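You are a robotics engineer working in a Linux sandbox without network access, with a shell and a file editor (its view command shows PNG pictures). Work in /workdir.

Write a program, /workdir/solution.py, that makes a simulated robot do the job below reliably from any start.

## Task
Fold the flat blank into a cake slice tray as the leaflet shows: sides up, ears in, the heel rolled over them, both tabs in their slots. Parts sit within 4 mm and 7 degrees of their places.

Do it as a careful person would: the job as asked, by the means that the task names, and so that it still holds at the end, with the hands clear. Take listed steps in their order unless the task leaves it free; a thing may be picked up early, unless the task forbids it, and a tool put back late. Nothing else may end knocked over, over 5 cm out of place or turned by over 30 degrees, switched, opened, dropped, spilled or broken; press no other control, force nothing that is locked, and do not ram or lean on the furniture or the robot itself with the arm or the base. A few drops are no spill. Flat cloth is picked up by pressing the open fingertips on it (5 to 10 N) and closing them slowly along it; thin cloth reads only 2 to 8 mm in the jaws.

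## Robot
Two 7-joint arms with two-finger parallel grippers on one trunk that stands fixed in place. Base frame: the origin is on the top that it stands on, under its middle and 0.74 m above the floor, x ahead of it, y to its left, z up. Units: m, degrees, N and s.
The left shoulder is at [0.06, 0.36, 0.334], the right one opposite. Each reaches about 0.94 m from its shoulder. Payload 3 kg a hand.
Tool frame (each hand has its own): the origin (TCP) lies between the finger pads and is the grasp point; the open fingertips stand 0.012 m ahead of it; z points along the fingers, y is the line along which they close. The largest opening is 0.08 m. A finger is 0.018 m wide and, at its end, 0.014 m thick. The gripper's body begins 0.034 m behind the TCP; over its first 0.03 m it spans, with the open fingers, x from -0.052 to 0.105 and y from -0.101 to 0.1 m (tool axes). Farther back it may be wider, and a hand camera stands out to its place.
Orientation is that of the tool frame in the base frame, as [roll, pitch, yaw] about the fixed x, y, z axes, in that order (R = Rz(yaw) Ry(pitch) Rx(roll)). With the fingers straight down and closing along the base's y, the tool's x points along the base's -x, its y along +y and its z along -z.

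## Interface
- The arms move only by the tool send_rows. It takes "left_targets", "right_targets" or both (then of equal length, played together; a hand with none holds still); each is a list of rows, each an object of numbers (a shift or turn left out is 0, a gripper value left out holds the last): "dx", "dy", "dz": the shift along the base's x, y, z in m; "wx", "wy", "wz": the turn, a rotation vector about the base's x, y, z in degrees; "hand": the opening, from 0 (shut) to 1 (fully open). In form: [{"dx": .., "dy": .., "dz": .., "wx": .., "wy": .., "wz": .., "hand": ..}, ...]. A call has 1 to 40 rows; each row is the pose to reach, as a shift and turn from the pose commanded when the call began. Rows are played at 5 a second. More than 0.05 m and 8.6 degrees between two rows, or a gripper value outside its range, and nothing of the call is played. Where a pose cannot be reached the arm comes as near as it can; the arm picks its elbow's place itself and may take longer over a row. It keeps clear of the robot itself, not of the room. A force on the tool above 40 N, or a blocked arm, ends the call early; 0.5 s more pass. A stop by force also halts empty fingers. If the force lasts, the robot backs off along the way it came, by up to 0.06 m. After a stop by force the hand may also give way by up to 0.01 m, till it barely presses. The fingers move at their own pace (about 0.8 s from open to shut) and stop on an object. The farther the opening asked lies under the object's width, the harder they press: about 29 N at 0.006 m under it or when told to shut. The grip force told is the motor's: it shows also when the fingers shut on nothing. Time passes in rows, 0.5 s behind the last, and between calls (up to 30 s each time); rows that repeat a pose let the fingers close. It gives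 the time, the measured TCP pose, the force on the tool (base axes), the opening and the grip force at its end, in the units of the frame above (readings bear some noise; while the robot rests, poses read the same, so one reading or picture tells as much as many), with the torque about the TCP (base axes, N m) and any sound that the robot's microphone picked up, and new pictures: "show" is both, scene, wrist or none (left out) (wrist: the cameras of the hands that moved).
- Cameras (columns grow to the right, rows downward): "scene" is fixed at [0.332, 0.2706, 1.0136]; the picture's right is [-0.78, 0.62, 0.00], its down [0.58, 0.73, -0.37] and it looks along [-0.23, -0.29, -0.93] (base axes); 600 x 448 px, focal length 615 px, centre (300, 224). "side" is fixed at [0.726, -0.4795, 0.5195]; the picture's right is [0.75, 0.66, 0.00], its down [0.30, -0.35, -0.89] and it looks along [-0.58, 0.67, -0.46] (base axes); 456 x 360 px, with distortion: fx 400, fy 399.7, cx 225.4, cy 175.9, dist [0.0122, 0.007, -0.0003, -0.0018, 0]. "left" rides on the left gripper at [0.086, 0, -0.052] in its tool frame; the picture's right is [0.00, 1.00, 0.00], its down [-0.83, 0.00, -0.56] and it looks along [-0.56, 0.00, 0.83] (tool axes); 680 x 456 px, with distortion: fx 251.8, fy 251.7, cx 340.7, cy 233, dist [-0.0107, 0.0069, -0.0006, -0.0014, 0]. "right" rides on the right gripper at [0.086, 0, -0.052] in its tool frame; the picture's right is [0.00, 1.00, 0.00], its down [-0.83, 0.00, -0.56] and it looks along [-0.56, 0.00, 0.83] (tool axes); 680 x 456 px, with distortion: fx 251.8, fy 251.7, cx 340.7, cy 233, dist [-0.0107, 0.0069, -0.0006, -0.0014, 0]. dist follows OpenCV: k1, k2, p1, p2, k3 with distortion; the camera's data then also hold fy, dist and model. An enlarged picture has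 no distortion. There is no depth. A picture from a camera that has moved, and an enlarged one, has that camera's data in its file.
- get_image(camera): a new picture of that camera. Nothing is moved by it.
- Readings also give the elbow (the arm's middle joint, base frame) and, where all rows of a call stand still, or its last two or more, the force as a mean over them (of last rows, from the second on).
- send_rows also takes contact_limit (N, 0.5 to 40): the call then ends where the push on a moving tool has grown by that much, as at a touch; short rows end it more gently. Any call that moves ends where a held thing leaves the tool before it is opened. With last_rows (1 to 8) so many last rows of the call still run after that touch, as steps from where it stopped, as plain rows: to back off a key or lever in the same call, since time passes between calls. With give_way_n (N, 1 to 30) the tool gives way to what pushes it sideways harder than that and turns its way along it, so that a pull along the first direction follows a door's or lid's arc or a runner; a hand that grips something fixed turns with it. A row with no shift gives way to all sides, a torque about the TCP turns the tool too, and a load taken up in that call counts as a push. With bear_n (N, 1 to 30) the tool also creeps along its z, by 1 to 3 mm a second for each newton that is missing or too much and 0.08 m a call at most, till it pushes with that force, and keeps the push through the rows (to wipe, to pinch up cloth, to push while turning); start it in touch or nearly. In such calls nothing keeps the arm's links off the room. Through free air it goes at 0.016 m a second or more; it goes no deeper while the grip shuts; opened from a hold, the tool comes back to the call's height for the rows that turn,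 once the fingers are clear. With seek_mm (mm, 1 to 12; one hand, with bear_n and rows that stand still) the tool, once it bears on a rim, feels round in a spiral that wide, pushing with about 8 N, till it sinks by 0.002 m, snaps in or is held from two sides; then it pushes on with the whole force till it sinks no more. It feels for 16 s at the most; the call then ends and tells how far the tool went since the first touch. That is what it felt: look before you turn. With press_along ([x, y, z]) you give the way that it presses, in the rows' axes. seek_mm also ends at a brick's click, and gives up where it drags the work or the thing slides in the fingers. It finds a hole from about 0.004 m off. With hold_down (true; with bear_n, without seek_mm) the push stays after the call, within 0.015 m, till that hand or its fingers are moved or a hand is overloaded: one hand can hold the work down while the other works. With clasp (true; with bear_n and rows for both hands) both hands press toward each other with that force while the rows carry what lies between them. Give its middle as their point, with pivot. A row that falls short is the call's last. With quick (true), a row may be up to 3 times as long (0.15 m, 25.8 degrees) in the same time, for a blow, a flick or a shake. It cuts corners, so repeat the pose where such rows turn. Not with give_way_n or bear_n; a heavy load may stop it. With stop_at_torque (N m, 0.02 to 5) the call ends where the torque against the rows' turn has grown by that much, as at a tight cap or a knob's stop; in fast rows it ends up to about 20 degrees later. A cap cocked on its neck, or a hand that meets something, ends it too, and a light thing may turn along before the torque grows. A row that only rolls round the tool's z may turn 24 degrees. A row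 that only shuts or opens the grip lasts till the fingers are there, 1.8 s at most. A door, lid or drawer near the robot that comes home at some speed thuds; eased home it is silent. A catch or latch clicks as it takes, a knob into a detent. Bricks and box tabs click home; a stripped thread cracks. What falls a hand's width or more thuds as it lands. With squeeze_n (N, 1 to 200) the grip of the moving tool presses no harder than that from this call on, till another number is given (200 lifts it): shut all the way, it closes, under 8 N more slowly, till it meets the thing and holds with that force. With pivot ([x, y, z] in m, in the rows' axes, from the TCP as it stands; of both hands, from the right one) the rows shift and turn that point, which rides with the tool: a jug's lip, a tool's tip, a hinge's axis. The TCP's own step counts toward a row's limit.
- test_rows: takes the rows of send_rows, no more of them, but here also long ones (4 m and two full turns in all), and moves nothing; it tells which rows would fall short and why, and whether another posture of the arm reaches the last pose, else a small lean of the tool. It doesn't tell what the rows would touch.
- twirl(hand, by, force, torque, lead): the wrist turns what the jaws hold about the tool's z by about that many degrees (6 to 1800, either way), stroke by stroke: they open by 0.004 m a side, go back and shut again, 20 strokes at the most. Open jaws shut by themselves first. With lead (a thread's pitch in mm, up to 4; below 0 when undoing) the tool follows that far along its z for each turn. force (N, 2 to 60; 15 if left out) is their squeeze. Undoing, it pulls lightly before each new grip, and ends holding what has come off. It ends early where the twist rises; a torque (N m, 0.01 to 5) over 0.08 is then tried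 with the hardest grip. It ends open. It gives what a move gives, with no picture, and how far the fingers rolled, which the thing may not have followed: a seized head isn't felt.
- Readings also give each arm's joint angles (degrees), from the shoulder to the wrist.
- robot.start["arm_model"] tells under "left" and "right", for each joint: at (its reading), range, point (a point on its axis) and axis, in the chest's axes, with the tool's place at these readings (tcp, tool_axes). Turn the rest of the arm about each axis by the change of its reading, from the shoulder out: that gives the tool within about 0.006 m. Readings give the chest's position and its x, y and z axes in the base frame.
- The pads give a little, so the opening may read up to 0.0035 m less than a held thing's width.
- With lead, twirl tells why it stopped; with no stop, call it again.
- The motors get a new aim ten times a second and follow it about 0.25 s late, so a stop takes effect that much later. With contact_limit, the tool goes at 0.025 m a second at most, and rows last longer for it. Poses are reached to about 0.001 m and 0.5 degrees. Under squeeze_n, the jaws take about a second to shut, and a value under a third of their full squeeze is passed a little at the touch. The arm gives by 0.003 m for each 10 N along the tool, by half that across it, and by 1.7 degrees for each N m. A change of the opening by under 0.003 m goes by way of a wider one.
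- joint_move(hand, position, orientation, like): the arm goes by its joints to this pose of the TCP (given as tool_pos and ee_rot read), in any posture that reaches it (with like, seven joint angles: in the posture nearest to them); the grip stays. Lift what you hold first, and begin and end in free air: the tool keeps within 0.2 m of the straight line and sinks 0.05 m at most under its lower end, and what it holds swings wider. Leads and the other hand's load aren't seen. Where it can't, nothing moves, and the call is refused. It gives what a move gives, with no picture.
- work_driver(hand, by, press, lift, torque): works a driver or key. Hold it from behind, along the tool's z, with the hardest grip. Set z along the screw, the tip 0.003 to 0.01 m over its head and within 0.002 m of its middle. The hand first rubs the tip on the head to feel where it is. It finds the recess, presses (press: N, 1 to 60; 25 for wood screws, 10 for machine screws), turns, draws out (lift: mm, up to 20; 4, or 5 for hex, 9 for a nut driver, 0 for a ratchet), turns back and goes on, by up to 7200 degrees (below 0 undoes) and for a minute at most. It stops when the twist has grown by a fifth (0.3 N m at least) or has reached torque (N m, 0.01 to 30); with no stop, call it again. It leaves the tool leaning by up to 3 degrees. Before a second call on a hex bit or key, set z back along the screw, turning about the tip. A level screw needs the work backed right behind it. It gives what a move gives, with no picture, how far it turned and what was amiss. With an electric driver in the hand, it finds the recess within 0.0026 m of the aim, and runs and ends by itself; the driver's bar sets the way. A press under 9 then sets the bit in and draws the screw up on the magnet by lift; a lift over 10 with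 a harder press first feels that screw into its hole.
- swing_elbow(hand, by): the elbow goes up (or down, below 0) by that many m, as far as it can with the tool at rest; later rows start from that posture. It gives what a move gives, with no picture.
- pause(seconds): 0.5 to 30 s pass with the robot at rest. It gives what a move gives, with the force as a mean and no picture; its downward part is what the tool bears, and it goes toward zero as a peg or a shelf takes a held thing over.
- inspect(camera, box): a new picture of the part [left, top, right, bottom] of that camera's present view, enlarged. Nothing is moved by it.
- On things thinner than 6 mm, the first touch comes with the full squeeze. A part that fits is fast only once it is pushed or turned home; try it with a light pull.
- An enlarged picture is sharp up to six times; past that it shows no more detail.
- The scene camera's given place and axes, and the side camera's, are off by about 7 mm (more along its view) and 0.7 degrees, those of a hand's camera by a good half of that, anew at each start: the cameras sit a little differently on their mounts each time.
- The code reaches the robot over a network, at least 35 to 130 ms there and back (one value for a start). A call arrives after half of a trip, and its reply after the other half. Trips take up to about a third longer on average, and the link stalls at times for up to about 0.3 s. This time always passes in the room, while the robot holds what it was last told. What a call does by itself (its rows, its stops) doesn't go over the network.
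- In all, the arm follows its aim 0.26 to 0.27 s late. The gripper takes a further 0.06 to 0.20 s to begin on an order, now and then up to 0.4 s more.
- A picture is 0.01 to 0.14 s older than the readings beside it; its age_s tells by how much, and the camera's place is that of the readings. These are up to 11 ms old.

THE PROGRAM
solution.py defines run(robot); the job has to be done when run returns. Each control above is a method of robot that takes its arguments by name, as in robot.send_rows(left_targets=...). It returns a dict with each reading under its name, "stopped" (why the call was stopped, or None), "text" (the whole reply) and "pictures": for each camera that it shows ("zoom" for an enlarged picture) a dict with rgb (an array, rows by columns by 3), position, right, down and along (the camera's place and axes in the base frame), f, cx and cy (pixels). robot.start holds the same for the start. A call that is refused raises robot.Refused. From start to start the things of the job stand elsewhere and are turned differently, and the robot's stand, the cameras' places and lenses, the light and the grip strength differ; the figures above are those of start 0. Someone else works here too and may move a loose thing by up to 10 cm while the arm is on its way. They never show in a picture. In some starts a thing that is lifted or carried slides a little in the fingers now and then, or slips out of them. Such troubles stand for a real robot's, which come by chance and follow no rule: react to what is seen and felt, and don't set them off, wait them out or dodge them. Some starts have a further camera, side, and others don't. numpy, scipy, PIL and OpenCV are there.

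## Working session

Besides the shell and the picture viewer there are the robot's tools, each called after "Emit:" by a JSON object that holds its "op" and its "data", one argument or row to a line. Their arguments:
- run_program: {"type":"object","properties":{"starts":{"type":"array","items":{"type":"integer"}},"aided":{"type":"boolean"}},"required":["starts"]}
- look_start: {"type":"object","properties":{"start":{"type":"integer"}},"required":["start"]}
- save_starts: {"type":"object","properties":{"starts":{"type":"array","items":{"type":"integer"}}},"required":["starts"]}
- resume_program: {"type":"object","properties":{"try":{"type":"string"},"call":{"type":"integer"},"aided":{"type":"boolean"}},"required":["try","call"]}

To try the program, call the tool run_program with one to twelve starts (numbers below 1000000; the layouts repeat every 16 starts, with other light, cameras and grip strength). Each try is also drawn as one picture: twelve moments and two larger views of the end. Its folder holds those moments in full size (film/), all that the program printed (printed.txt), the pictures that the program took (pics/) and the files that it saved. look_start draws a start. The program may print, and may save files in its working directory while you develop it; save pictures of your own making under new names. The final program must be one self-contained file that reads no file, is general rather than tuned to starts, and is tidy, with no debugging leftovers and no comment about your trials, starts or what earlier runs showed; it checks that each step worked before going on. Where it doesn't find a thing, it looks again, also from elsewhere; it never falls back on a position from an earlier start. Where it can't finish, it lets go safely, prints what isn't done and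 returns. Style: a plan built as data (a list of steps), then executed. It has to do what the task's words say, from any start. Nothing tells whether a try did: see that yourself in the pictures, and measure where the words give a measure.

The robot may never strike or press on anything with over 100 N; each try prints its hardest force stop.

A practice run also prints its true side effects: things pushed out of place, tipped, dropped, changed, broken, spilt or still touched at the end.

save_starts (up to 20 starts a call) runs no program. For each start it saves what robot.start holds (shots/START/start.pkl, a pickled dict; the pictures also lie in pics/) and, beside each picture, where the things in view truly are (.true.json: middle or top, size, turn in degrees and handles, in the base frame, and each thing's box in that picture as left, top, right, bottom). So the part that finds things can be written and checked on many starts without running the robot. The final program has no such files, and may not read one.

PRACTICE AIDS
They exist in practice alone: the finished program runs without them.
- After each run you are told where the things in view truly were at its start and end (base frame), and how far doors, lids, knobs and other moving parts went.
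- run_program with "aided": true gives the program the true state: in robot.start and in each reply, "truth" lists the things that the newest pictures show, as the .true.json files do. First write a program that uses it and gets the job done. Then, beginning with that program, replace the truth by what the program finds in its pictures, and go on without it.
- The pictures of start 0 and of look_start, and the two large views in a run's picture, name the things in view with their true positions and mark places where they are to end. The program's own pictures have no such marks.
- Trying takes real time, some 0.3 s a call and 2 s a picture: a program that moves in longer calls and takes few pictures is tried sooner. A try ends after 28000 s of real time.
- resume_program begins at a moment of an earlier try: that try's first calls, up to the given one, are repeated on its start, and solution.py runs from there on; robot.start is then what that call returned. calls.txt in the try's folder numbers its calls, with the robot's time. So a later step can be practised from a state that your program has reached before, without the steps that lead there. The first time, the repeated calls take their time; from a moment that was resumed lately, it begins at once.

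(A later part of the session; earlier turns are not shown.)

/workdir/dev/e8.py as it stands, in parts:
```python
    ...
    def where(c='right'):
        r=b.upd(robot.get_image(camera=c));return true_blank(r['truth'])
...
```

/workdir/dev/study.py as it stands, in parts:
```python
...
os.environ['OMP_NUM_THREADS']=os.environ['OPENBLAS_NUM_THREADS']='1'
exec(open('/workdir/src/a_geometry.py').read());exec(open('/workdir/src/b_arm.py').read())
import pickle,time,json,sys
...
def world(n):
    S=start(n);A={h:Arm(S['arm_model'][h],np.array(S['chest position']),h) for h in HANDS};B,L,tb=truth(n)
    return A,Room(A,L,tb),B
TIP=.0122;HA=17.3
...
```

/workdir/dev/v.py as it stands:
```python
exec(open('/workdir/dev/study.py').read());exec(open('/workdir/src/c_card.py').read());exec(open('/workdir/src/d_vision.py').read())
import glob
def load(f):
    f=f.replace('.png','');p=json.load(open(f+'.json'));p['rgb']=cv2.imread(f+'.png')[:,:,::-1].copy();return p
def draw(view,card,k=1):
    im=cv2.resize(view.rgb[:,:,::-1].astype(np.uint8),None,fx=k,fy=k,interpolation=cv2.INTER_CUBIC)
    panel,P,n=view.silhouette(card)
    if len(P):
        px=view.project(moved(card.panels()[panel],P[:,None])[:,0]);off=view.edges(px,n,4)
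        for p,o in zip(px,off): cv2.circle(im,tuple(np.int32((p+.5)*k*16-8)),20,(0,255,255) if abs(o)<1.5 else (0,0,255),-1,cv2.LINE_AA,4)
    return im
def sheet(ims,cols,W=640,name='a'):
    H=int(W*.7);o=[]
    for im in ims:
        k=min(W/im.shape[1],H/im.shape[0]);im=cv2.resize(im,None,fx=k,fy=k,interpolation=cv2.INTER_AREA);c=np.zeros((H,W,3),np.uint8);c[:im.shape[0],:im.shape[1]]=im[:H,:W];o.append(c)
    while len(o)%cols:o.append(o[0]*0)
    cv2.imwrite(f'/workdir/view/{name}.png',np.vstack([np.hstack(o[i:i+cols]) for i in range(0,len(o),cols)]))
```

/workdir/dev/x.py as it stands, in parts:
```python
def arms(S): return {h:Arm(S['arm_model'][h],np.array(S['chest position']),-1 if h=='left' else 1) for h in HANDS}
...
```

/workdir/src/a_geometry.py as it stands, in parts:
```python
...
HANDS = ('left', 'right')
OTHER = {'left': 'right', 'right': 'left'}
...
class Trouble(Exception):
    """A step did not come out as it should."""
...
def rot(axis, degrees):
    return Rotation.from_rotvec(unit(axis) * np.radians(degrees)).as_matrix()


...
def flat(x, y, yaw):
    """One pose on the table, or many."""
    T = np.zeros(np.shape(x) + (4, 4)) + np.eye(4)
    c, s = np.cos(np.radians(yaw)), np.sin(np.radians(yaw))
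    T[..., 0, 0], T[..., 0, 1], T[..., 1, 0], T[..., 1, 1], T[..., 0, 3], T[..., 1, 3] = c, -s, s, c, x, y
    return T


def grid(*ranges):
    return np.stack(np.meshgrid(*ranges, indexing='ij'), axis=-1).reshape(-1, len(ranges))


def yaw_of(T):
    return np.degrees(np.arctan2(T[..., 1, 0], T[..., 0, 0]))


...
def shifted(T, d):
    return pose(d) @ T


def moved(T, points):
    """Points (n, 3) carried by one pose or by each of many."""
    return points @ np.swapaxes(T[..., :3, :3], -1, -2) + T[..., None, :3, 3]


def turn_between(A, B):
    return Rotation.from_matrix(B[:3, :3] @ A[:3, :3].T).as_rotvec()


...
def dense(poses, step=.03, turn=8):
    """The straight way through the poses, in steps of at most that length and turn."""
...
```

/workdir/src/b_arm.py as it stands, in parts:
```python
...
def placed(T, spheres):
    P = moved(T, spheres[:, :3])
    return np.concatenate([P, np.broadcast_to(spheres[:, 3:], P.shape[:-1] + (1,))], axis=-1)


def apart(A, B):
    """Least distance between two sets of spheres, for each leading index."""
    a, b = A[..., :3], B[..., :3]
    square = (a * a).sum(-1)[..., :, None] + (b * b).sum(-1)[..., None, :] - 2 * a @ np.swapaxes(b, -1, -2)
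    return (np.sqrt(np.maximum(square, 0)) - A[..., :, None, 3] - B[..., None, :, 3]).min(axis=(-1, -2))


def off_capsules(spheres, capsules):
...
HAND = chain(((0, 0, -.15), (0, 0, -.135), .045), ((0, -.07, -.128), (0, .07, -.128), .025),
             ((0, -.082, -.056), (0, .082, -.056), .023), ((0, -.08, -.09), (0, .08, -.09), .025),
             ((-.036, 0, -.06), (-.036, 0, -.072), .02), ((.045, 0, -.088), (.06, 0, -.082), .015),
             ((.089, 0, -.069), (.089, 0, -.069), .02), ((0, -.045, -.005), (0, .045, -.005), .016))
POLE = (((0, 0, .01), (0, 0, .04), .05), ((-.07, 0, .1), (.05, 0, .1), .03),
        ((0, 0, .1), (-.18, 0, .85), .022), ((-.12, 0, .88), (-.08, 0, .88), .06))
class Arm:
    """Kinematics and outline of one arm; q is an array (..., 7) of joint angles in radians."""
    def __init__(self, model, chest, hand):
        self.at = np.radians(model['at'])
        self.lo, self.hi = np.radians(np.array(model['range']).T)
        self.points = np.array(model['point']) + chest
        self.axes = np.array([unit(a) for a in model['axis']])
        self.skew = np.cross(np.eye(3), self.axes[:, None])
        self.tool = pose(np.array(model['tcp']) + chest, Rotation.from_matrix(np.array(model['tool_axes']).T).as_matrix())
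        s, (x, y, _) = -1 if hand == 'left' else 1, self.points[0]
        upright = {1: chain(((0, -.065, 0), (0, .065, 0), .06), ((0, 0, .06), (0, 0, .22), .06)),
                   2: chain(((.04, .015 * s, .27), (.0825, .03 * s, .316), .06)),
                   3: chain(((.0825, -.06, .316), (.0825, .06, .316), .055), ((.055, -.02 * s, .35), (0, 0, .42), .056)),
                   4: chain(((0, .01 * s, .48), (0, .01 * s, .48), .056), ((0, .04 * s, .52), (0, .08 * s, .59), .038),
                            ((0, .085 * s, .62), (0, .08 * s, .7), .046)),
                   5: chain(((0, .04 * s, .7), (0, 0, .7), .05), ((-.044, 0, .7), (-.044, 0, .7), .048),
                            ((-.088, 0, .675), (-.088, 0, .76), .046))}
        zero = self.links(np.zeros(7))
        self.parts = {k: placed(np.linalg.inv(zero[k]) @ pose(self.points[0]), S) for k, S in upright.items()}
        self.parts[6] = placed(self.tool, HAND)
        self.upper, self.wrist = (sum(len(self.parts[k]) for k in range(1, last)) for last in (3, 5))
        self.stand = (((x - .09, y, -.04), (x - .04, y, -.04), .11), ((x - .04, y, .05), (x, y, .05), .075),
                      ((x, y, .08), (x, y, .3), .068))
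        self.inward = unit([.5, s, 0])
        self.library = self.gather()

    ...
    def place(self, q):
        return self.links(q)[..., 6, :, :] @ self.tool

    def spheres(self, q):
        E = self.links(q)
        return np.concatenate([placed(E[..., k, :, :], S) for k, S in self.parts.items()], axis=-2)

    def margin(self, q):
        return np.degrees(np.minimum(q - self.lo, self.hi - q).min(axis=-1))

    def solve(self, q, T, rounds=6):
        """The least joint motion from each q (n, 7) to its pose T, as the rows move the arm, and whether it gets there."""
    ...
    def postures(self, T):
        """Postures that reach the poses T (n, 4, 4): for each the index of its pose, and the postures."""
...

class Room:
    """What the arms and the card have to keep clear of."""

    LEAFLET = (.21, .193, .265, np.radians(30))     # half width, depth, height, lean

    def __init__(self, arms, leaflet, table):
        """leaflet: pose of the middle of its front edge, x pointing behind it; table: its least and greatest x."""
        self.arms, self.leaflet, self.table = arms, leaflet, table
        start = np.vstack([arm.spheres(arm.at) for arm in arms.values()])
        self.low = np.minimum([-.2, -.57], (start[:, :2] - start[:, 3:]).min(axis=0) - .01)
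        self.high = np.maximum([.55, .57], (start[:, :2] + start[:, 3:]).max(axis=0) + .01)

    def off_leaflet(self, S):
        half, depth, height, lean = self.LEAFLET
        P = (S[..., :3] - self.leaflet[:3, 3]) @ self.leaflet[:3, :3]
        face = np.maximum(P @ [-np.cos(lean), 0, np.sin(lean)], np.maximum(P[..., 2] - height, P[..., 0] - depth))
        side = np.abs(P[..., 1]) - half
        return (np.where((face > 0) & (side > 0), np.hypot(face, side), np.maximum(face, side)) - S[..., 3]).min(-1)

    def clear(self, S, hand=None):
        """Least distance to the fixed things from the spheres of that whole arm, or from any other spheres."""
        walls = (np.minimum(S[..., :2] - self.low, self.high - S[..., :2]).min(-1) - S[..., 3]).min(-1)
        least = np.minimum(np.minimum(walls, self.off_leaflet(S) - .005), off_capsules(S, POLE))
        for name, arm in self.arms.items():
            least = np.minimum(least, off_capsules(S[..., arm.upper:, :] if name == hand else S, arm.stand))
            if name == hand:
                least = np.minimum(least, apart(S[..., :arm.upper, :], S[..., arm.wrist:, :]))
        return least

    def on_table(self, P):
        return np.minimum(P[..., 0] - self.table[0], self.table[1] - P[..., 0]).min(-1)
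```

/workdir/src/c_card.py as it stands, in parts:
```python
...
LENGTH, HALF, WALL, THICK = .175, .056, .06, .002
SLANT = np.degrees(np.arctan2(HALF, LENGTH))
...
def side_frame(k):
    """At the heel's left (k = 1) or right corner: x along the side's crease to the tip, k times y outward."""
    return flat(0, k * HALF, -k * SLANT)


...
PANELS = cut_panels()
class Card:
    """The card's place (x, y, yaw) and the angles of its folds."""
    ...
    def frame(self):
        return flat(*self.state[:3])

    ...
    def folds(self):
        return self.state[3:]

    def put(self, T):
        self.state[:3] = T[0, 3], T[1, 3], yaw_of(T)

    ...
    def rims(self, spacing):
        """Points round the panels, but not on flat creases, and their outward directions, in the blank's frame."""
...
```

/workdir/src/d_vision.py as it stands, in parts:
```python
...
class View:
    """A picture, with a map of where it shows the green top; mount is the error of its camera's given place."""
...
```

```bash
cd /workdir && python3 - <<'E'
s=open('src/b_arm.py').read()
s=s.replace("(((x - .09, y, -.04), (x - .04, y, -.04), .11), ((x - .04, y, .05), (x, y, .05), .075),","(((x - .08, y, -.04), (x - .02, y, -.04), .094), ((x - .04, y, .06), (x, y, .06), .075),")
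a=s.index("class Room:")
s=s[:a]+'''class Room:
    """What the arms and the card have to keep clear of."""

    LEAFLET = (.21, .193, .265, np.radians(30))     # half width, depth, height, lean
    BOX = np.array([[-.2, -.57], [.56, .57]])       # the arms stay within these x and y

    def __init__(self, arms):
        self.arms = arms
        self.leaflet = None                         # the middle of its front edge, x pointing behind it
        self.table = [-.04, .12]                    # the table reaches at least from and to these x

    def note_on_table(self, P):
        self.table = [min(self.table[0], P[:, 0].min()), max(self.table[1], P[:, 0].max())]

    def on_table(self, P):
        return np.minimum(P[..., 0] - self.table[0], self.table[1] - P[..., 0]).min(-1)

    def off_leaflet(self, S):
        half, depth, height, lean = self.LEAFLET
        if self.leaflet is None:
            return (S[..., 2] - S[..., 3]).min(-1) - height
        P = (S[..., :3] - self.leaflet[:3, 3]) @ self.leaflet[:3, :3]
        face = np.maximum(P @ [-np.cos(lean), 0, np.sin(lean)], np.maximum(P[..., 2] - height, P[..., 0] - depth))
        side = np.abs(P[..., 1]) - half
        return (np.where((face > 0) & (side > 0), np.hypot(face, side), np.maximum(face, side)) - S[..., 3]).min(-1) - .003

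    def clear(self, S, hand=None, box=BOX):
        """Least distance to the fixed things from the spheres of that whole arm, or from any other spheres."""
        walls = (np.minimum(S[..., :2] - box[0], box[1] - S[..., :2]).min(-1) - S[..., 3]).min(-1)
        least = np.minimum(np.minimum(walls + .01, self.off_leaflet(S)), off_capsules(S, POLE))
        for name, arm in self.arms.items():
            least = np.minimum(least, off_capsules(S[..., arm.upper:, :] if name == hand else S, arm.stand))
            if name == hand:
                least = np.minimum(least, apart(S[..., :arm.upper, :], S[..., arm.wrist:, :]))
        return least

'''
s=s.replace("BOX = np.array([[-.2, -.57], [.56, .57]])","BOX = np.array([[-.2, -.56], [.56, .56]])")
open('src/b_arm.py','w').write(s)
s=open('dev/study.py').read()
s=s.replace("return A,Room(A,L,tb),B","r=Room(A);r.leaflet=L;r.table=list(tb);return A,r,B")
open('dev/study.py','w').write(s)
E
cat > src/e_hands.py <<'E'

# ---------------------------------------------------------------- where the hands go, in the blank's frame

TIP, FINGER, OPEN = .0122, .014, .08                # fingertips ahead of the TCP, a finger's thickness, widest gap
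HOVER = .09                                         # height of the fingertips when they are clear of the tray


def fingers(u, v, z, facing, lean=0):
    """The hand with the middle of its fingertips at (u, v, z), its camera toward facing, leaning back from +u."""
    R = rot(Y, -lean) @ rot(Z, facing) @ rot(X, 180)
    return pose(np.array([u, v, z]) - TIP * R[:, 2], R)


def knuckle(u, z, facing, gap=0, lean=0):
    """The hand, closing along u, with the outer edge of its front fingertip at (u, 0, z)."""
    return fingers(*([u, 0, z] - rot(Y, -lean) @ X * (gap / 2 + FINGER)), facing, lean)


def raised(T, z=HOVER):
    return shifted(T, (z + TIP - T[2, 3]) * Z)


def side_crease(k):
    """On a side's crease near the tip, x pointing across it to the floor of the tray."""
    return side_frame(k) @ flat(np.hypot(LENGTH, HALF) - .02, 0, -90 * k)


def hold_pose(k, facing):
    """Open fingers on the floor and the heel wall, out of the way of side k."""
    return fingers(-.01, -k * .018, THICK, facing, lean=-.5)


def ear_sweep(k, facing, angles):
    """Poses in which the front finger of the open hand has turned the ear by these angles."""
    poses = []
    for t in np.radians(180 - SLANT + np.asarray(angles)):
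        along, ahead = np.array([np.cos(t), np.sin(t)]), np.array([-np.sin(t), np.cos(t)])
        u, v = [0, HALF] + .03 * along - (np.abs(ahead) @ [.006, .008] + .002) * ahead
        poses.append(fingers(u - (OPEN + FINGER) / 2, k * v, .042, facing))
    return poses


TIP_GRIP = fingers(.165, 0, .0195, 0)
TIP_ENTRY = fingers(.205, 0, .0195, 0)
TIP_WAY = [raised(TIP_ENTRY), TIP_ENTRY, TIP_GRIP]
DRAG_SPOTS = ([(fingers(u, 0, THICK, facing), 1) for u in (.005, -.0625) for facing in (0, 180)] +
              [(fingers(.07, 0, THICK, facing), .3) for facing in (90, -90)])      # and how well each turns the card


def sides_ways(facing):
    """The ways of the tip hand and of the heel hand while the sides are creased."""
    tip = [side_crease(k) @ knuckle(u, z, 90 * k) for k in (1, -1)
           for u, z in ((-.065, HOVER), (-.065, 0), (.025, .04), (-.04, .08))]
    return tip, [raised(hold_pose(1, facing)), hold_pose(1, facing), hold_pose(-1, facing)]


def ears_ways(facing):
    left, right = (ear_sweep(k, facing, (-15, 50, 110, 166)) for k in (1, -1))
    return TIP_WAY, [fingers(-.06, 0, HOVER, facing)] + left + right[::-1]


def heel_ways(facing):
    return TIP_WAY, [fingers(-.06, 0, HOVER, facing), knuckle(-.13, 0, facing), knuckle(-.07, .05, facing),
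                     knuckle(.045, .075, facing, .055, 15), fingers(.003, 0, .028, facing)]

E
cat > src/f_plan.py <<'E'

# ---------------------------------------------------------------- planning

ENOUGH = .02        # ease: clearance in m, with 6 degrees to a joint's limit counting as 0.01; more than this gains nothing


def follow(room, hand, q, poses):
    """Joint angles (n, K, 7) from the postures q along the poses (n, K, 4, 4), and the least ease so far (0: failed)."""
    arm = room.arms[hand]
    track, ease = np.zeros(poses.shape[:2] + (7,)), np.zeros(poses.shape[:2])
    alive, least = np.arange(len(q)), np.full(len(q), ENOUGH)
    for k in range(poses.shape[1]):
        if not len(alive):
            break
        p, there = arm.solve(q, poses[alive, k])
        least = np.minimum(least, np.minimum(room.clear(arm.spheres(p), hand), (arm.margin(p) - 3) / 600))
        good = there & (np.abs(p - q).max(axis=1) < .6) & (least > 0)
        alive, q, least = alive[good], p[good], least[good]
        track[alive, k], ease[alive, k] = q, least
    return track, ease


def tracks(room, hand, frames, way):
    """All the ways in which the arm can follow a way given in each of the frames: frame's index, joint angles, ease."""
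    poses = frames[:, None] @ np.array(dense(way, .05, 20))
    free = np.flatnonzero(room.clear(placed(poses, HAND)).min(axis=1) > 0)
    owner, q = room.arms[hand].postures(poses[free, 0]) if len(free) else (free, np.zeros((0, 7)))
    track, ease = follow(room, hand, q, poses[free[owner]])
    done = ease[:, -1] > 0
    return free[owner][done], track[done], ease[done, -1]


def between_arms(room, hand, mine, others):
    """Least distance of the two arms for each pair of tracks; the ways themselves keep the hands apart."""
    A = room.arms[hand].spheres(mine)[:, None, :, None]
    B = room.arms[OTHER[hand]].spheres(others)[None, :, None]
    n = -len(HAND)
    return np.minimum(apart(A[..., :n, :], B), apart(A[..., n:, :], B[..., :n, :])).min(axis=(2, 3)) - .005


class Setup:
    """Which hand works at the tip, how the heel hand faces, both postures, and the place of the card."""

    def __init__(self, value, ease, frame, tip, facing, postures):
        self.value, self.ease, self.frame, self.facing, self.postures = value, ease, frame, facing, postures
        self.tip, self.heel = tip, OTHER[tip]


def best_setup(room, card, ways, frames, costs, now, gripping=None):
    """The easiest setup at any of the frames, less its cost; now: the arms' postures. None if there is none."""
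    def effort(hand, track):
        return np.abs(track[:, 0] - now[hand]).sum(axis=1) * 3e-4

    S = placed(frames, np.c_[card.rims(.03)[0], np.zeros(len(card.rims(.03)[0]))])
    card_ease = np.minimum(room.clear(S), room.on_table(moved(frames, PANELS[0][0]))) + .005
    order = np.array([i for i in np.argsort(costs) if card_ease[i] > .005], int)
    best = None
    for batch in np.array_split(order, len(order) // 150 + 1):
        if not len(batch) or best and best.value > ENOUGH - costs[batch[0]] - .003:
            break
        for tip, toward in (('left', 1), ('right', -1)):
            own = batch[frames[batch, 1, 0] * toward > -.4]
            at_tip, tip_track, tip_ease = tracks(room, tip, frames[own], ways(90)[0])
            tip_value = tip_ease - effort(tip, tip_track)
            if gripping == tip and len(frames) == 1:
                held, ease = follow(room, tip, now[tip][None], np.tile(frames @ TIP_GRIP, (1, tip_track.shape[1], 1, 1)))
                at_tip, tip_track = np.r_[at_tip, 0], np.r_[tip_track, held]
                tip_ease, tip_value = np.r_[tip_ease, ease[0, -1]], np.r_[tip_value - .006, ease[0, -1] or -1]
            at_tip, own = own[at_tip], own[np.unique(at_tip)]
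            for facing in (90, -90):
                at_heel, heel_track, heel_ease = tracks(room, OTHER[tip], frames[own], ways(facing)[1])
                at_heel, heel_value = own[at_heel], heel_ease - effort(OTHER[tip], heel_track)
                for i in np.unique(at_heel):
                    a, b = (np.flatnonzero(at == i)[np.argsort(-value[at == i])[:5]]
                            for at, value in ((at_tip, tip_value), (at_heel, heel_value)))
                    ease = np.minimum(np.minimum(tip_ease[a, None], heel_ease[b]), card_ease[i])
                    cost = (tip_ease - tip_value)[a, None] + (heel_ease - heel_value)[b] + costs[i]
                    if best and (ease - cost).max() <= best.value:
                        continue
                    ease = np.minimum(ease, between_arms(room, tip, tip_track[a, ::-2], heel_track[b, ::-2]))
                    m, n = np.unravel_index(np.where(ease > 0, ease - cost, -np.inf).argmax(), ease.shape)
                    if ease[m, n] > 0 and (not best or ease[m, n] - cost[m, n] > best.value):
                        best = Setup(ease[m, n] - cost[m, n], ease[m, n], frames[i], tip, facing,
                                     {tip: tip_track[a[m], 0], OTHER[tip]: heel_track[b[n], 0]})
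    return best


class Roads:
    """The ways along which the card can slide over the table, on a grid of places of its middle."""

    RANGES = np.arange(-.08, .45, .02), np.arange(-.3, .31, .02), np.arange(0, 360, 10)
    MIDDLE = np.array([.03, 0, 0])
    SWING = np.radians(.15)                         # m of way that a degree of turn counts as

    def __init__(self, room, card, spots):
        self.frames = flat(*grid(*self.RANGES).T) @ pose(-self.MIDDLE)
        P = card.rims(.025)[0]
        gap = np.zeros(len(self.frames))
        for part in np.array_split(np.arange(len(gap)), 10):
            T = self.frames[part]
            S = placed(T, np.c_[P, np.zeros(len(P))])
            hand = np.max([room.clear(placed(T @ spot, HAND)) for spot in spots], axis=0)
            gap[part] = np.min([room.clear(S) + .005, room.off_leaflet(S) * 3, hand, room.on_table(moved(T, PANELS[0][0])) + .01], axis=0)
        toll = 1 + (np.maximum(.022 - gap, 0) / .008) ** 2
        shape = [len(r) for r in self.RANGES]
        cell = grid(*map(np.arange, shape))
        edges = []
        for step in grid(*[(-1, 0, 1)] * 3)[14:]:
            a = np.flatnonzero(((cell + step >= 0) & (cell + step < shape))[:, :2].all(axis=1))
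            b = np.ravel_multi_index((cell[a] + step).T, shape, mode='wrap')
            edges.append((np.linalg.norm(step * [.02, .02, 10 * self.SWING]) * (toll[a] + toll[b]) / 2, a, b))
        length, a, b = map(np.concatenate, zip(*edges))
        self.graph = coo_matrix((length, (a, b)), shape=(len(gap),) * 2).tocsr()

    def way_length(self, A, B):
        turn = (yaw_of(A) - yaw_of(B) + 180) % 360 - 180
        return np.hypot(np.linalg.norm(moved(A - B, self.MIDDLE[None])[..., 0, :], axis=-1), turn * self.SWING)

    def costs(self, frame):
        """For each place, the cost of the way from frame, and the place before it on that way."""
        return dijkstra(self.graph, False, self.way_length(self.frames, frame).argmin(), True)

    def route(self, frame, goal):
        before, way = self.costs(goal)[1], [self.way_length(self.frames, frame).argmin()]
        while before[way[-1]] >= 0:
            way.append(before[way[-1]])
        return [frame, *self.frames[way[1:-1]], goal]


def joint_route(room, hand, start, goal, other):
    """Postures from start to goal between which the arm can go straight, clear of the room and of the other arm."""
    arm, others = room.arms[hand], room.arms[OTHER[hand]].spheres(other)
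    S = arm.spheres(start)
    box = np.array([np.minimum(room.BOX[0], (S[:, :2] - S[:, 3:]).min(0)), np.maximum(room.BOX[1], (S[:, :2] + S[:, 3:]).max(0))])

    def ease(q):
        S = arm.spheres(q)
        return np.min([room.clear(S, hand, box), apart(S, others) - .005, (S[..., 2] - S[..., 3]).min(-1) - .06], axis=0)

    def line(a, b):
        return np.linspace(a, b, int(np.abs(b - a).max() / .05) + 2)

    def advance(tree, toward):
        """Grows the tree toward a posture as far as it is free; True if it gets there."""
        nearest = min(tree, key=lambda way: np.abs(way[-1] - toward).sum())
        q = line(nearest[-1], toward)
        blocked = np.flatnonzero(ease(q) < need)
        if not len(blocked) or blocked[0] > 2:
            tree.append(nearest + [q[blocked[0] - 2 if len(blocked) else -1]])
        return not len(blocked)

    need, random = min(.012, ease(np.array([start, goal])).min() - .002), np.random.default_rng(0)
    trees, found = ([[start]], [[goal]]), []
    low, high = np.maximum(np.minimum(start, goal) - .9, arm.lo + .1), np.minimum(np.maximum(start, goal) + .9, arm.hi - .1)
    for i in range(1500):
        grown, rest = trees if i % 2 else trees[::-1]
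        if i:
            advance(grown, random.uniform(low, high))
        if advance(rest, grown[-1][-1]):
            way = trees[0][-1] + trees[1][-1][-2::-1]
            short = [0]
            while short[-1] < len(way) - 1:
                short.append(next((j for j in range(len(way) - 1, short[-1] + 1, -1)
                                   if ease(line(way[short[-1]], way[j])).min() >= need), short[-1] + 1))
            found.append([way[j] for j in short])
            if not i or len(found) == 4:
                break
            trees = [[start]], [[goal]]
    if not found:
        raise Trouble(f'the {hand} arm has no free way')
    return min(found, key=lambda way: np.abs(np.diff(way, axis=0)).sum())

E
cat > src/g_rig.py <<'E'

# ---------------------------------------------------------------- the robot

class Rig:
    """The robot's controls, in terms of poses; every move is given from the pose that was last measured."""

    def __init__(self, robot):
        self.robot, self.now = robot, dict(robot.start)
        self.arms = {hand: Arm(self.now['arm_model'][hand], np.array(self.now['chest position']), hand) for hand in HANDS}
        self.mounts = {camera: np.zeros(6) for camera in self.now['pictures']}

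    def call(self, control, **arguments):
        try:
            reply = getattr(self.robot, control)(**arguments)
        except self.robot.Refused as refusal:
            raise Trouble(f'{control} was refused: {refusal}') from None
        self.now.update(reply)
        return reply

    def pose(self, hand):
        return pose(self.now[hand + '_tool_pos'], Rotation.from_euler('xyz', self.now[hand + '_ee_rot'], degrees=True).as_matrix())

    def joints(self, hand):
        return np.radians(self.now[hand + '_joint angles'])

    def force(self, hand):
        return np.array(self.now[hand + '_ft_force'])

    def gap(self, hand):
        return self.now[hand + '_finger_gap']

    def view(self, camera):
        return View(self.call('get_image', camera=camera)['pictures'][camera], self.mounts[camera])

    def play(self, hand, poses, gaps=None, **options):
        """One row for each pose; gives why the rows were stopped, if they were."""
        gaps = np.broadcast_to(np.nan if gaps is None else gaps, len(poses))
        for part in np.array_split(np.arange(len(poses)), (len(poses) + 39) // 40):
            here, rows = self.pose(hand), []
            for i in part:
                values = [*(poses[i] - here)[:3, 3], *np.degrees(turn_between(here, poses[i])), np.clip(gaps[i] / OPEN, 0, 1)]
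                rows.append({name: float(x) for name, x in zip(('dx', 'dy', 'dz', 'wx', 'wy', 'wz', 'hand'), values) if not np.isnan(x)})
            stopped = self.call('send_rows', **{hand + '_targets': rows}, **options)['stopped']
            if stopped:
                return stopped
        return None

    def go(self, hand, *poses, gap=None, step=.025, turn=6):
        """Straight through the poses; a stop by force is trouble, any other stop is passed over."""
        for _ in range(3):
            stopped = self.play(hand, dense([self.pose(hand), *poses], step, turn)[1:], gap)
            if not stopped:
                return
            if 'left the tool' not in stopped:
                break
        raise Trouble(f'the {hand} hand was stopped: {stopped}')

    def nudge(self, hand, by, **options):
        self.go(hand, shifted(self.pose(hand), by), **options)

    def jaws(self, hand, gap, **options):
        self.play(hand, [self.pose(hand)] * 5, gap, **options)

    def press(self, hand, force):
        """Pushes down, in small steps, till the hand bears that force."""
        for _ in range(12):
            missing = force - self.force(hand)[2]
            if missing < 2:
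                return
            self.nudge(hand, -Z * min(.003, missing / 4000))
        raise Trouble(f'the {hand} hand finds nothing to press on')

    def skim(self, hand, T):
        """Lowers the fingertips to a pose just over the table, within a few tenths of a mm of its height."""
        self.go(hand, shifted(T, .005 * Z))
        self.go(hand, shifted(T, .001 * Z))
        for _ in range(5):
            high = self.pose(hand)[2, 3] - T[2, 3]
            if abs(high) < .0003:
                break
            self.nudge(hand, -Z * high * .8)

    def touch(self, hand, way, force, farthest):
        """Creeps that way till the hand pushes with about that force."""
        start, idle = self.pose(hand)[:3, 3], self.force(hand)
        for _ in range(5):
            self.play(hand, [self.pose(hand)] * 6, bear_n=force, press_along=way.tolist())
            if (self.pose(hand)[:3, 3] - start) @ way > farthest:
                break
            if (idle - self.force(hand)) @ way > force / 2:
                return
        raise Trouble(f'the {hand} hand does not meet the edge of the card')

    def lift(self, hand, z=HOVER):
        if self.pose(hand)[2, 3] < z + TIP - .003:
            self.go(hand, raised(self.pose(hand), z))

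    def travel(self, room, hand, goal):
        """Takes the arm to a posture through free air, in hops that are short enough to be nearly straight."""
        arm = self.arms[hand]
        self.lift(hand)
        way = joint_route(room, hand, self.joints(hand), goal, self.joints(OTHER[hand]))
        for a, b in zip(way, way[1:]):
            for q in np.linspace(a, b, int(np.ceil(np.abs((b - a) * [1.3, 1.3, 1.3, 1.3, 1, 1, .6]).max() / 1.1)) + 1)[1:]:
                T = arm.place(q)
                reply = self.call('joint_move', hand=hand, position=T[:3, 3].tolist(), like=np.degrees(q).tolist(),
                                  orientation=Rotation.from_matrix(T[:3, :3]).as_euler('xyz', degrees=True).tolist())
                if reply['stopped'] or np.abs(self.joints(hand) - q).max() > .3:
                    raise Trouble(f'the {hand} arm did not get to its posture: {reply["stopped"]}')

E
cat > dev/st3.py <<'E'
exec(open('/workdir/dev/v.py').read())
for f in('e_hands','f_plan'):exec(open(f'/workdir/src/{f}.py').read())
for n in map(int,sys.argv[1:]):
    A,room,B=world(n);now={h:A[h].at for h in HANDS};card=Card([0,0,0]);card.put(B)
    room.table=[-.04,.12];room.note_on_table(moved(B,card.rims(.01)[0]));room.note_on_table(moved(room.leaflet,np.array([[.19,.2,0],[.19,-.2,0]])))
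    print(n,B[:2,3],yaw_of(B).round())
    for name,ways,folds,spots,lam in(('sides',sides_ways,[0]*7,[s for s,w in DRAG_SPOTS if w==1],.02),('ears',ears_ways,[90,90,0,0,0,0,0],[TIP_GRIP],.015),('heel',heel_ways,[90,90,90,90,0,0,0],[TIP_GRIP],.015)):
        t=time.time();card.folds[:]=folds;R=Roads(room,card,spots);c=R.costs(card.frame)[0]
        s=best_setup(room,card,ways,np.r_[card.frame[None],R.frames],np.r_[0,c*lam+.002],now)
        if not s: print('  ',name,'none',round(time.time()-t));continue
        w=R.route(card.frame,s.frame);L=sum(R.way_length(a,b) for a,b in zip(w,w[1:]))
        print('  ',name,f'ease {s.ease*1000:.0f} val {s.value*1000:.0f}',s.frame[:2,3],yaw_of(s.frame).round(),'tip',s.tip,s.facing,f'len {L:.2f}',*[np.degrees(q).round().astype(int).tolist() for q in s.postures.values()],round(time.time()-t),flush=True)
        card.put(s.frame);now=s.postures
E
(python3 dev/st3.py 0 1 2 3 4 5 6 7 > /tmp/a1 2>&1 &  python3 dev/st3.py 8 9 10 11 12 13 14 15 > /tmp/a2 2>&1; wait); cat /tmp/a1 /tmp/a2 | sed 's/, /,/g'
```

```text
0 [0.153 0.106] -63.0
   sides ease 11 val 3 [0.19  0.128] -70.0 tip right 90 len 0.05 [-34,56,79,143,-75,57,9] [112,12,-55,152,-154,-23,54] 9
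   ears ease 10 val 6 [0.185 0.086] -60.0 tip right 90 len 0.05 [-49,19,87,161,-48,25,-37] [130,15,-75,157,-142,-24,51] 8
   heel ease 11 val 1 [ 0.21  -0.032] -70.0 tip right 90 len 0.14 [79,12,-55,152,-154,-23,70] [-27,20,85,160,-49,27,-57] 10
1 [ 0.184 -0.094] 99.0
   sides ease 11 val 2 [ 0.279 -0.263] 130.0 tip left -90 len 0.24 [91,21,-5,130,4,30,15] [71,13,-56,151,-154,-23,-48] 8
   ears ease 9 val 5 [ 0.263 -0.299] 140.0 tip left -90 len 0.06 [92,20,-7,131,5,29,42] [53,11,-56,153,-155,-23,-75] 10
   heel ease 11 val 5 [ 0.285 -0.19 ] 100.0 tip left -90 len 0.18 [72,4,-11,157,2,19,-20] [72,13,-55,151,-153,-24,-17] 12
2 [-0.001 -0.162] 3.0
   sides ease 9 val -54 [0.303 0.259] -140.0 tip right 90 len 0.83 [63,12,7,143,-3,24,51] [68,11,-57,153,-156,-22,-61] 6
   ears ease 10 val 7 [0.263 0.279] -140.0 tip right 90 len 0.05 [59,19,24,135,-16,29,56] [58,11,-56,153,-155,-23,-71] 5
   heel ease 7 val 3 [0.255 0.206] -120.0 tip right 90 len 0.11 [48,5,28,156,-6,20,21] [73,11,-56,154,-156,-22,-35] 9
3 [ 0.251 -0.065] 158.0
   sides ease 11 val 2 [ 0.279 -0.263] 130.0 tip left -90 len 0.24 [62,22,23,129,-16,31,29] [71,13,-56,152,-154,-23,-48] 16
   ears ease 9 val 5 [ 0.263 -0.299] 140.0 tip left -90 len 0.06 [60,21,24,131,-17,30,57] [53,11,-56,153,-156,-22,-75] 21
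   heel ease 11 val 5 [ 0.3  -0.21] 90.0 tip left -90 len 0.18 [28,10,27,149,-12,22,-25] [68,12,-55,152,-154,-23,-10] 22
4 [ 0.11  -0.081] 29.0
   sides ease 9 val -13 [ 0.175 -0.13 ] 80.0 tip left -90 len 0.16 [-33,49,90,166,-78,50,10] [107,12,-56,152,-155,-23,39] 15
   ears ease 20 val 10 [0.301 0.117] 50.0 tip left 90 len 0.33 [-65,9,72,158,-25,21,-99] [111,19,-42,141,27,28,85] 8
   heel ease 17 val 17 [0.301 0.117] 50.0 tip left 90 len 0.00 [-65,9,72,158,-25,21,-99] [111,19,-42,141,27,28,85] 4
5 [ 0.142 -0.074] 92.0
   sides ease 11 val -6 [0.303 0.239] -140.0 tip right 90 len 0.48 [41,11,27,147,-13,24,56] [71,12,-56,152,-154,-23,-58] 10
   ears ease 20 val 7 [0.254 0.145] 30.0 tip left -90 len 0.53 [-33,4,47,158,-9,19,-126] [46,17,25,138,-16,27,-35] 13
   heel ease 17 val 14 [0.297 0.141] 40.0 tip left -90 len 0.05 [-36,7,46,155,-14,21,-117] [41,18,25,137,-16,28,-51] 5
6 [ 0.16  -0.053] 81.0
   sides ease 10 val 1 [ 0.19  -0.128] 70.0 tip left -90 len 0.11 [-41,40,90,165,-72,42,-11] [104,13,-55,151,-153,-24,45] 20
   ears ease 12 val 8 [ 0.205 -0.106] 60.0 tip left -90 len 0.04 [-42,28,80,155,-57,33,-31] [126,13,-77,158,-145,-23,47] 22
   heel ease 13 val 7 [ 0.34 -0.05] 90.0 tip left 90 len 0.18 [-65,18,89,162,-47,25,-21] [123,7,-76,160,22,20,26] 30
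7 [0.247 0.073] -58.0
   sides ease 19 val 9 [0.423 0.219] -140.0 tip right -90 len 0.33 [48,15,7,140,-4,26,36] [-60,8,74,159,-24,20,-14] 15
   ears ease 20 val 10 [0.37  0.232] 70.0 tip left 90 len 0.42 [-38,3,27,159,-4,19,-117] [57,29,4,114,-4,36,84] 15
   heel ease 17 val 17 [0.37  0.232] 70.0 tip left 90 len 0.00 [-38,3,27,159,-4,19,-117] [57,29,4,114,-4,36,84] 4
8 [ 0.219 -0.047] 114.0
   sides ease 11 val 2 [ 0.23  -0.168] 70.0 tip left -90 len 0.19 [59,0,6,162,0,18,-63] [92,12,-56,152,-155,-23,33] 19
   ears ease 12 val 8 [ 0.205 -0.106] 60.0 tip left -90 len 0.08 [43,2,7,160,-1,18,-70] [126,13,-76,158,-146,-23,48] 13
   heel ease 10 val 5 [ 0.265 -0.17 ] 100.0 tip left -90 len 0.14 [56,0,6,162,0,18,-17] [79,11,-56,153,-155,-23,-9] 17
9 [ 0.278 -0.166] 125.0
   sides ease 8 val -1 [ 0.25  -0.208] 110.0 tip left -90 len 0.09 [36,11,43,150,-20,23,9] [84,13,-56,152,-154,-23,-15] 18
   ears ease 20 val 9 [0.325 0.074] 60.0 tip left 90 len 0.37 [-61,9,72,158,-25,21,-86] [87,11,-26,147,12,23,79] 8
   heel ease 17 val 17 [0.325 0.074] 60.0 tip left 90 len 0.00 [-61,9,72,158,-25,21,-86] [87,11,-26,147,12,23,79] 4
10 [0.191 0.145] -61.0
   sides ease 12 val 4 [0.152 0.07 ] -20.0 tip right 90 len 0.13 [-2,37,57,128,-49,42,-52] [-34,69,87,164,-87,69,18] 15
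   ears ease 19 val 6 [0.31  0.135] 170.0 tip right -90 len 0.54 [80,20,5,131,-3,29,97] [-51,29,78,154,-57,34,-23] 17
   heel ease 10 val 10 [0.31  0.135] 170.0 tip right -90 len 0.00 [80,20,5,131,-3,29,97] [-51,29,78,154,-57,34,-23] 6
11 [ 0.128 -0.027] 38.0
   sides ease 9 val -1 [ 0.175 -0.13 ] 80.0 tip left -90 len 0.19 [-33,49,90,166,-78,51,10] [107,12,-56,152,-154,-23,38] 13
   ears ease 20 val 9 [0.277 0.161] 40.0 tip left 90 len 0.37 [-68,8,73,159,-24,20,-113] [113,23,-40,134,29,31,100] 9
   heel ease 17 val 14 [0.297 0.161] 40.0 tip left 90 len 0.02 [-62,12,66,155,-30,23,-109] [110,24,-40,132,29,32,98] 4
12 [ 0.142 -0.035] 29.0
   sides ease 15 val 3 [ 0.319 -0.143] 130.0 tip left 90 len 0.34 [50,8,27,151,-10,22,19] [-59,19,86,161,-49,26,33] 21
   ears ease 20 val 8 [0.321 0.177] 50.0 tip left -90 len 0.43 [-45,5,47,157,-11,20,-118] [8,38,57,126,-49,42,-41] 14
   heel ease 17 val 17 [0.321 0.177] 50.0 tip left -90 len 0.00 [-45,5,47,157,-11,20,-118] [8,38,57,126,-49,42,-41] 4
13 [ 0.261 -0.042] -98.0
   sides ease 10 val -1 [0.22 0.13] -90.0 tip right 90 len 0.20 [-38,38,79,152,-66,41,25] [105,13,-55,151,-153,-24,26] 18
   ears ease 20 val 8 [0.254 0.145] 30.0 tip left -90 len 0.39 [-33,4,47,158,-10,19,-126] [-2,51,72,133,-67,53,-3] 16
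   heel ease 17 val 14 [0.297 0.141] 40.0 tip left -90 len 0.05 [-36,7,46,155,-14,21,-117] [-7,51,72,132,-67,53,-19] 5
14 [ 0.149 -0.145] -146.0
   sides ease 7 val -9 [ 0.275 -0.286] 120.0 tip left -90 len 0.35 [60,22,23,130,-16,31,18] [68,11,-57,154,-157,-22,-40] 7
   ears ease 9 val 4 [ 0.263 -0.299] 140.0 tip left 90 len 0.06 [60,21,24,131,-17,30,57] [54,11,-56,153,-156,-23,105] 9
   heel ease 10 val 3 [ 0.265 -0.17 ] 100.0 tip left -90 len 0.20 [56,0,6,162,0,18,-17] [79,11,-56,153,-155,-23,-9] 10
15 [ 0.153 -0.026] 64.0
   sides ease 11 val -4 [ 0.185 -0.126] 60.0 tip left -90 len 0.12 [-43,40,89,163,-72,42,-26] [105,12,-55,152,-154,-24,57] 9
   ears ease 10 val 7 [ 0.185 -0.086] 60.0 tip left -90 len 0.04 [-49,19,87,161,-48,26,-36] [130,15,-75,157,-143,-24,51] 7
   heel ease 11 val 1 [0.21  0.032] 70.0 tip left -90 len 0.14 [79,12,-55,152,-154,-23,70] [-27,20,85,160,-49,27,-57] 9
```

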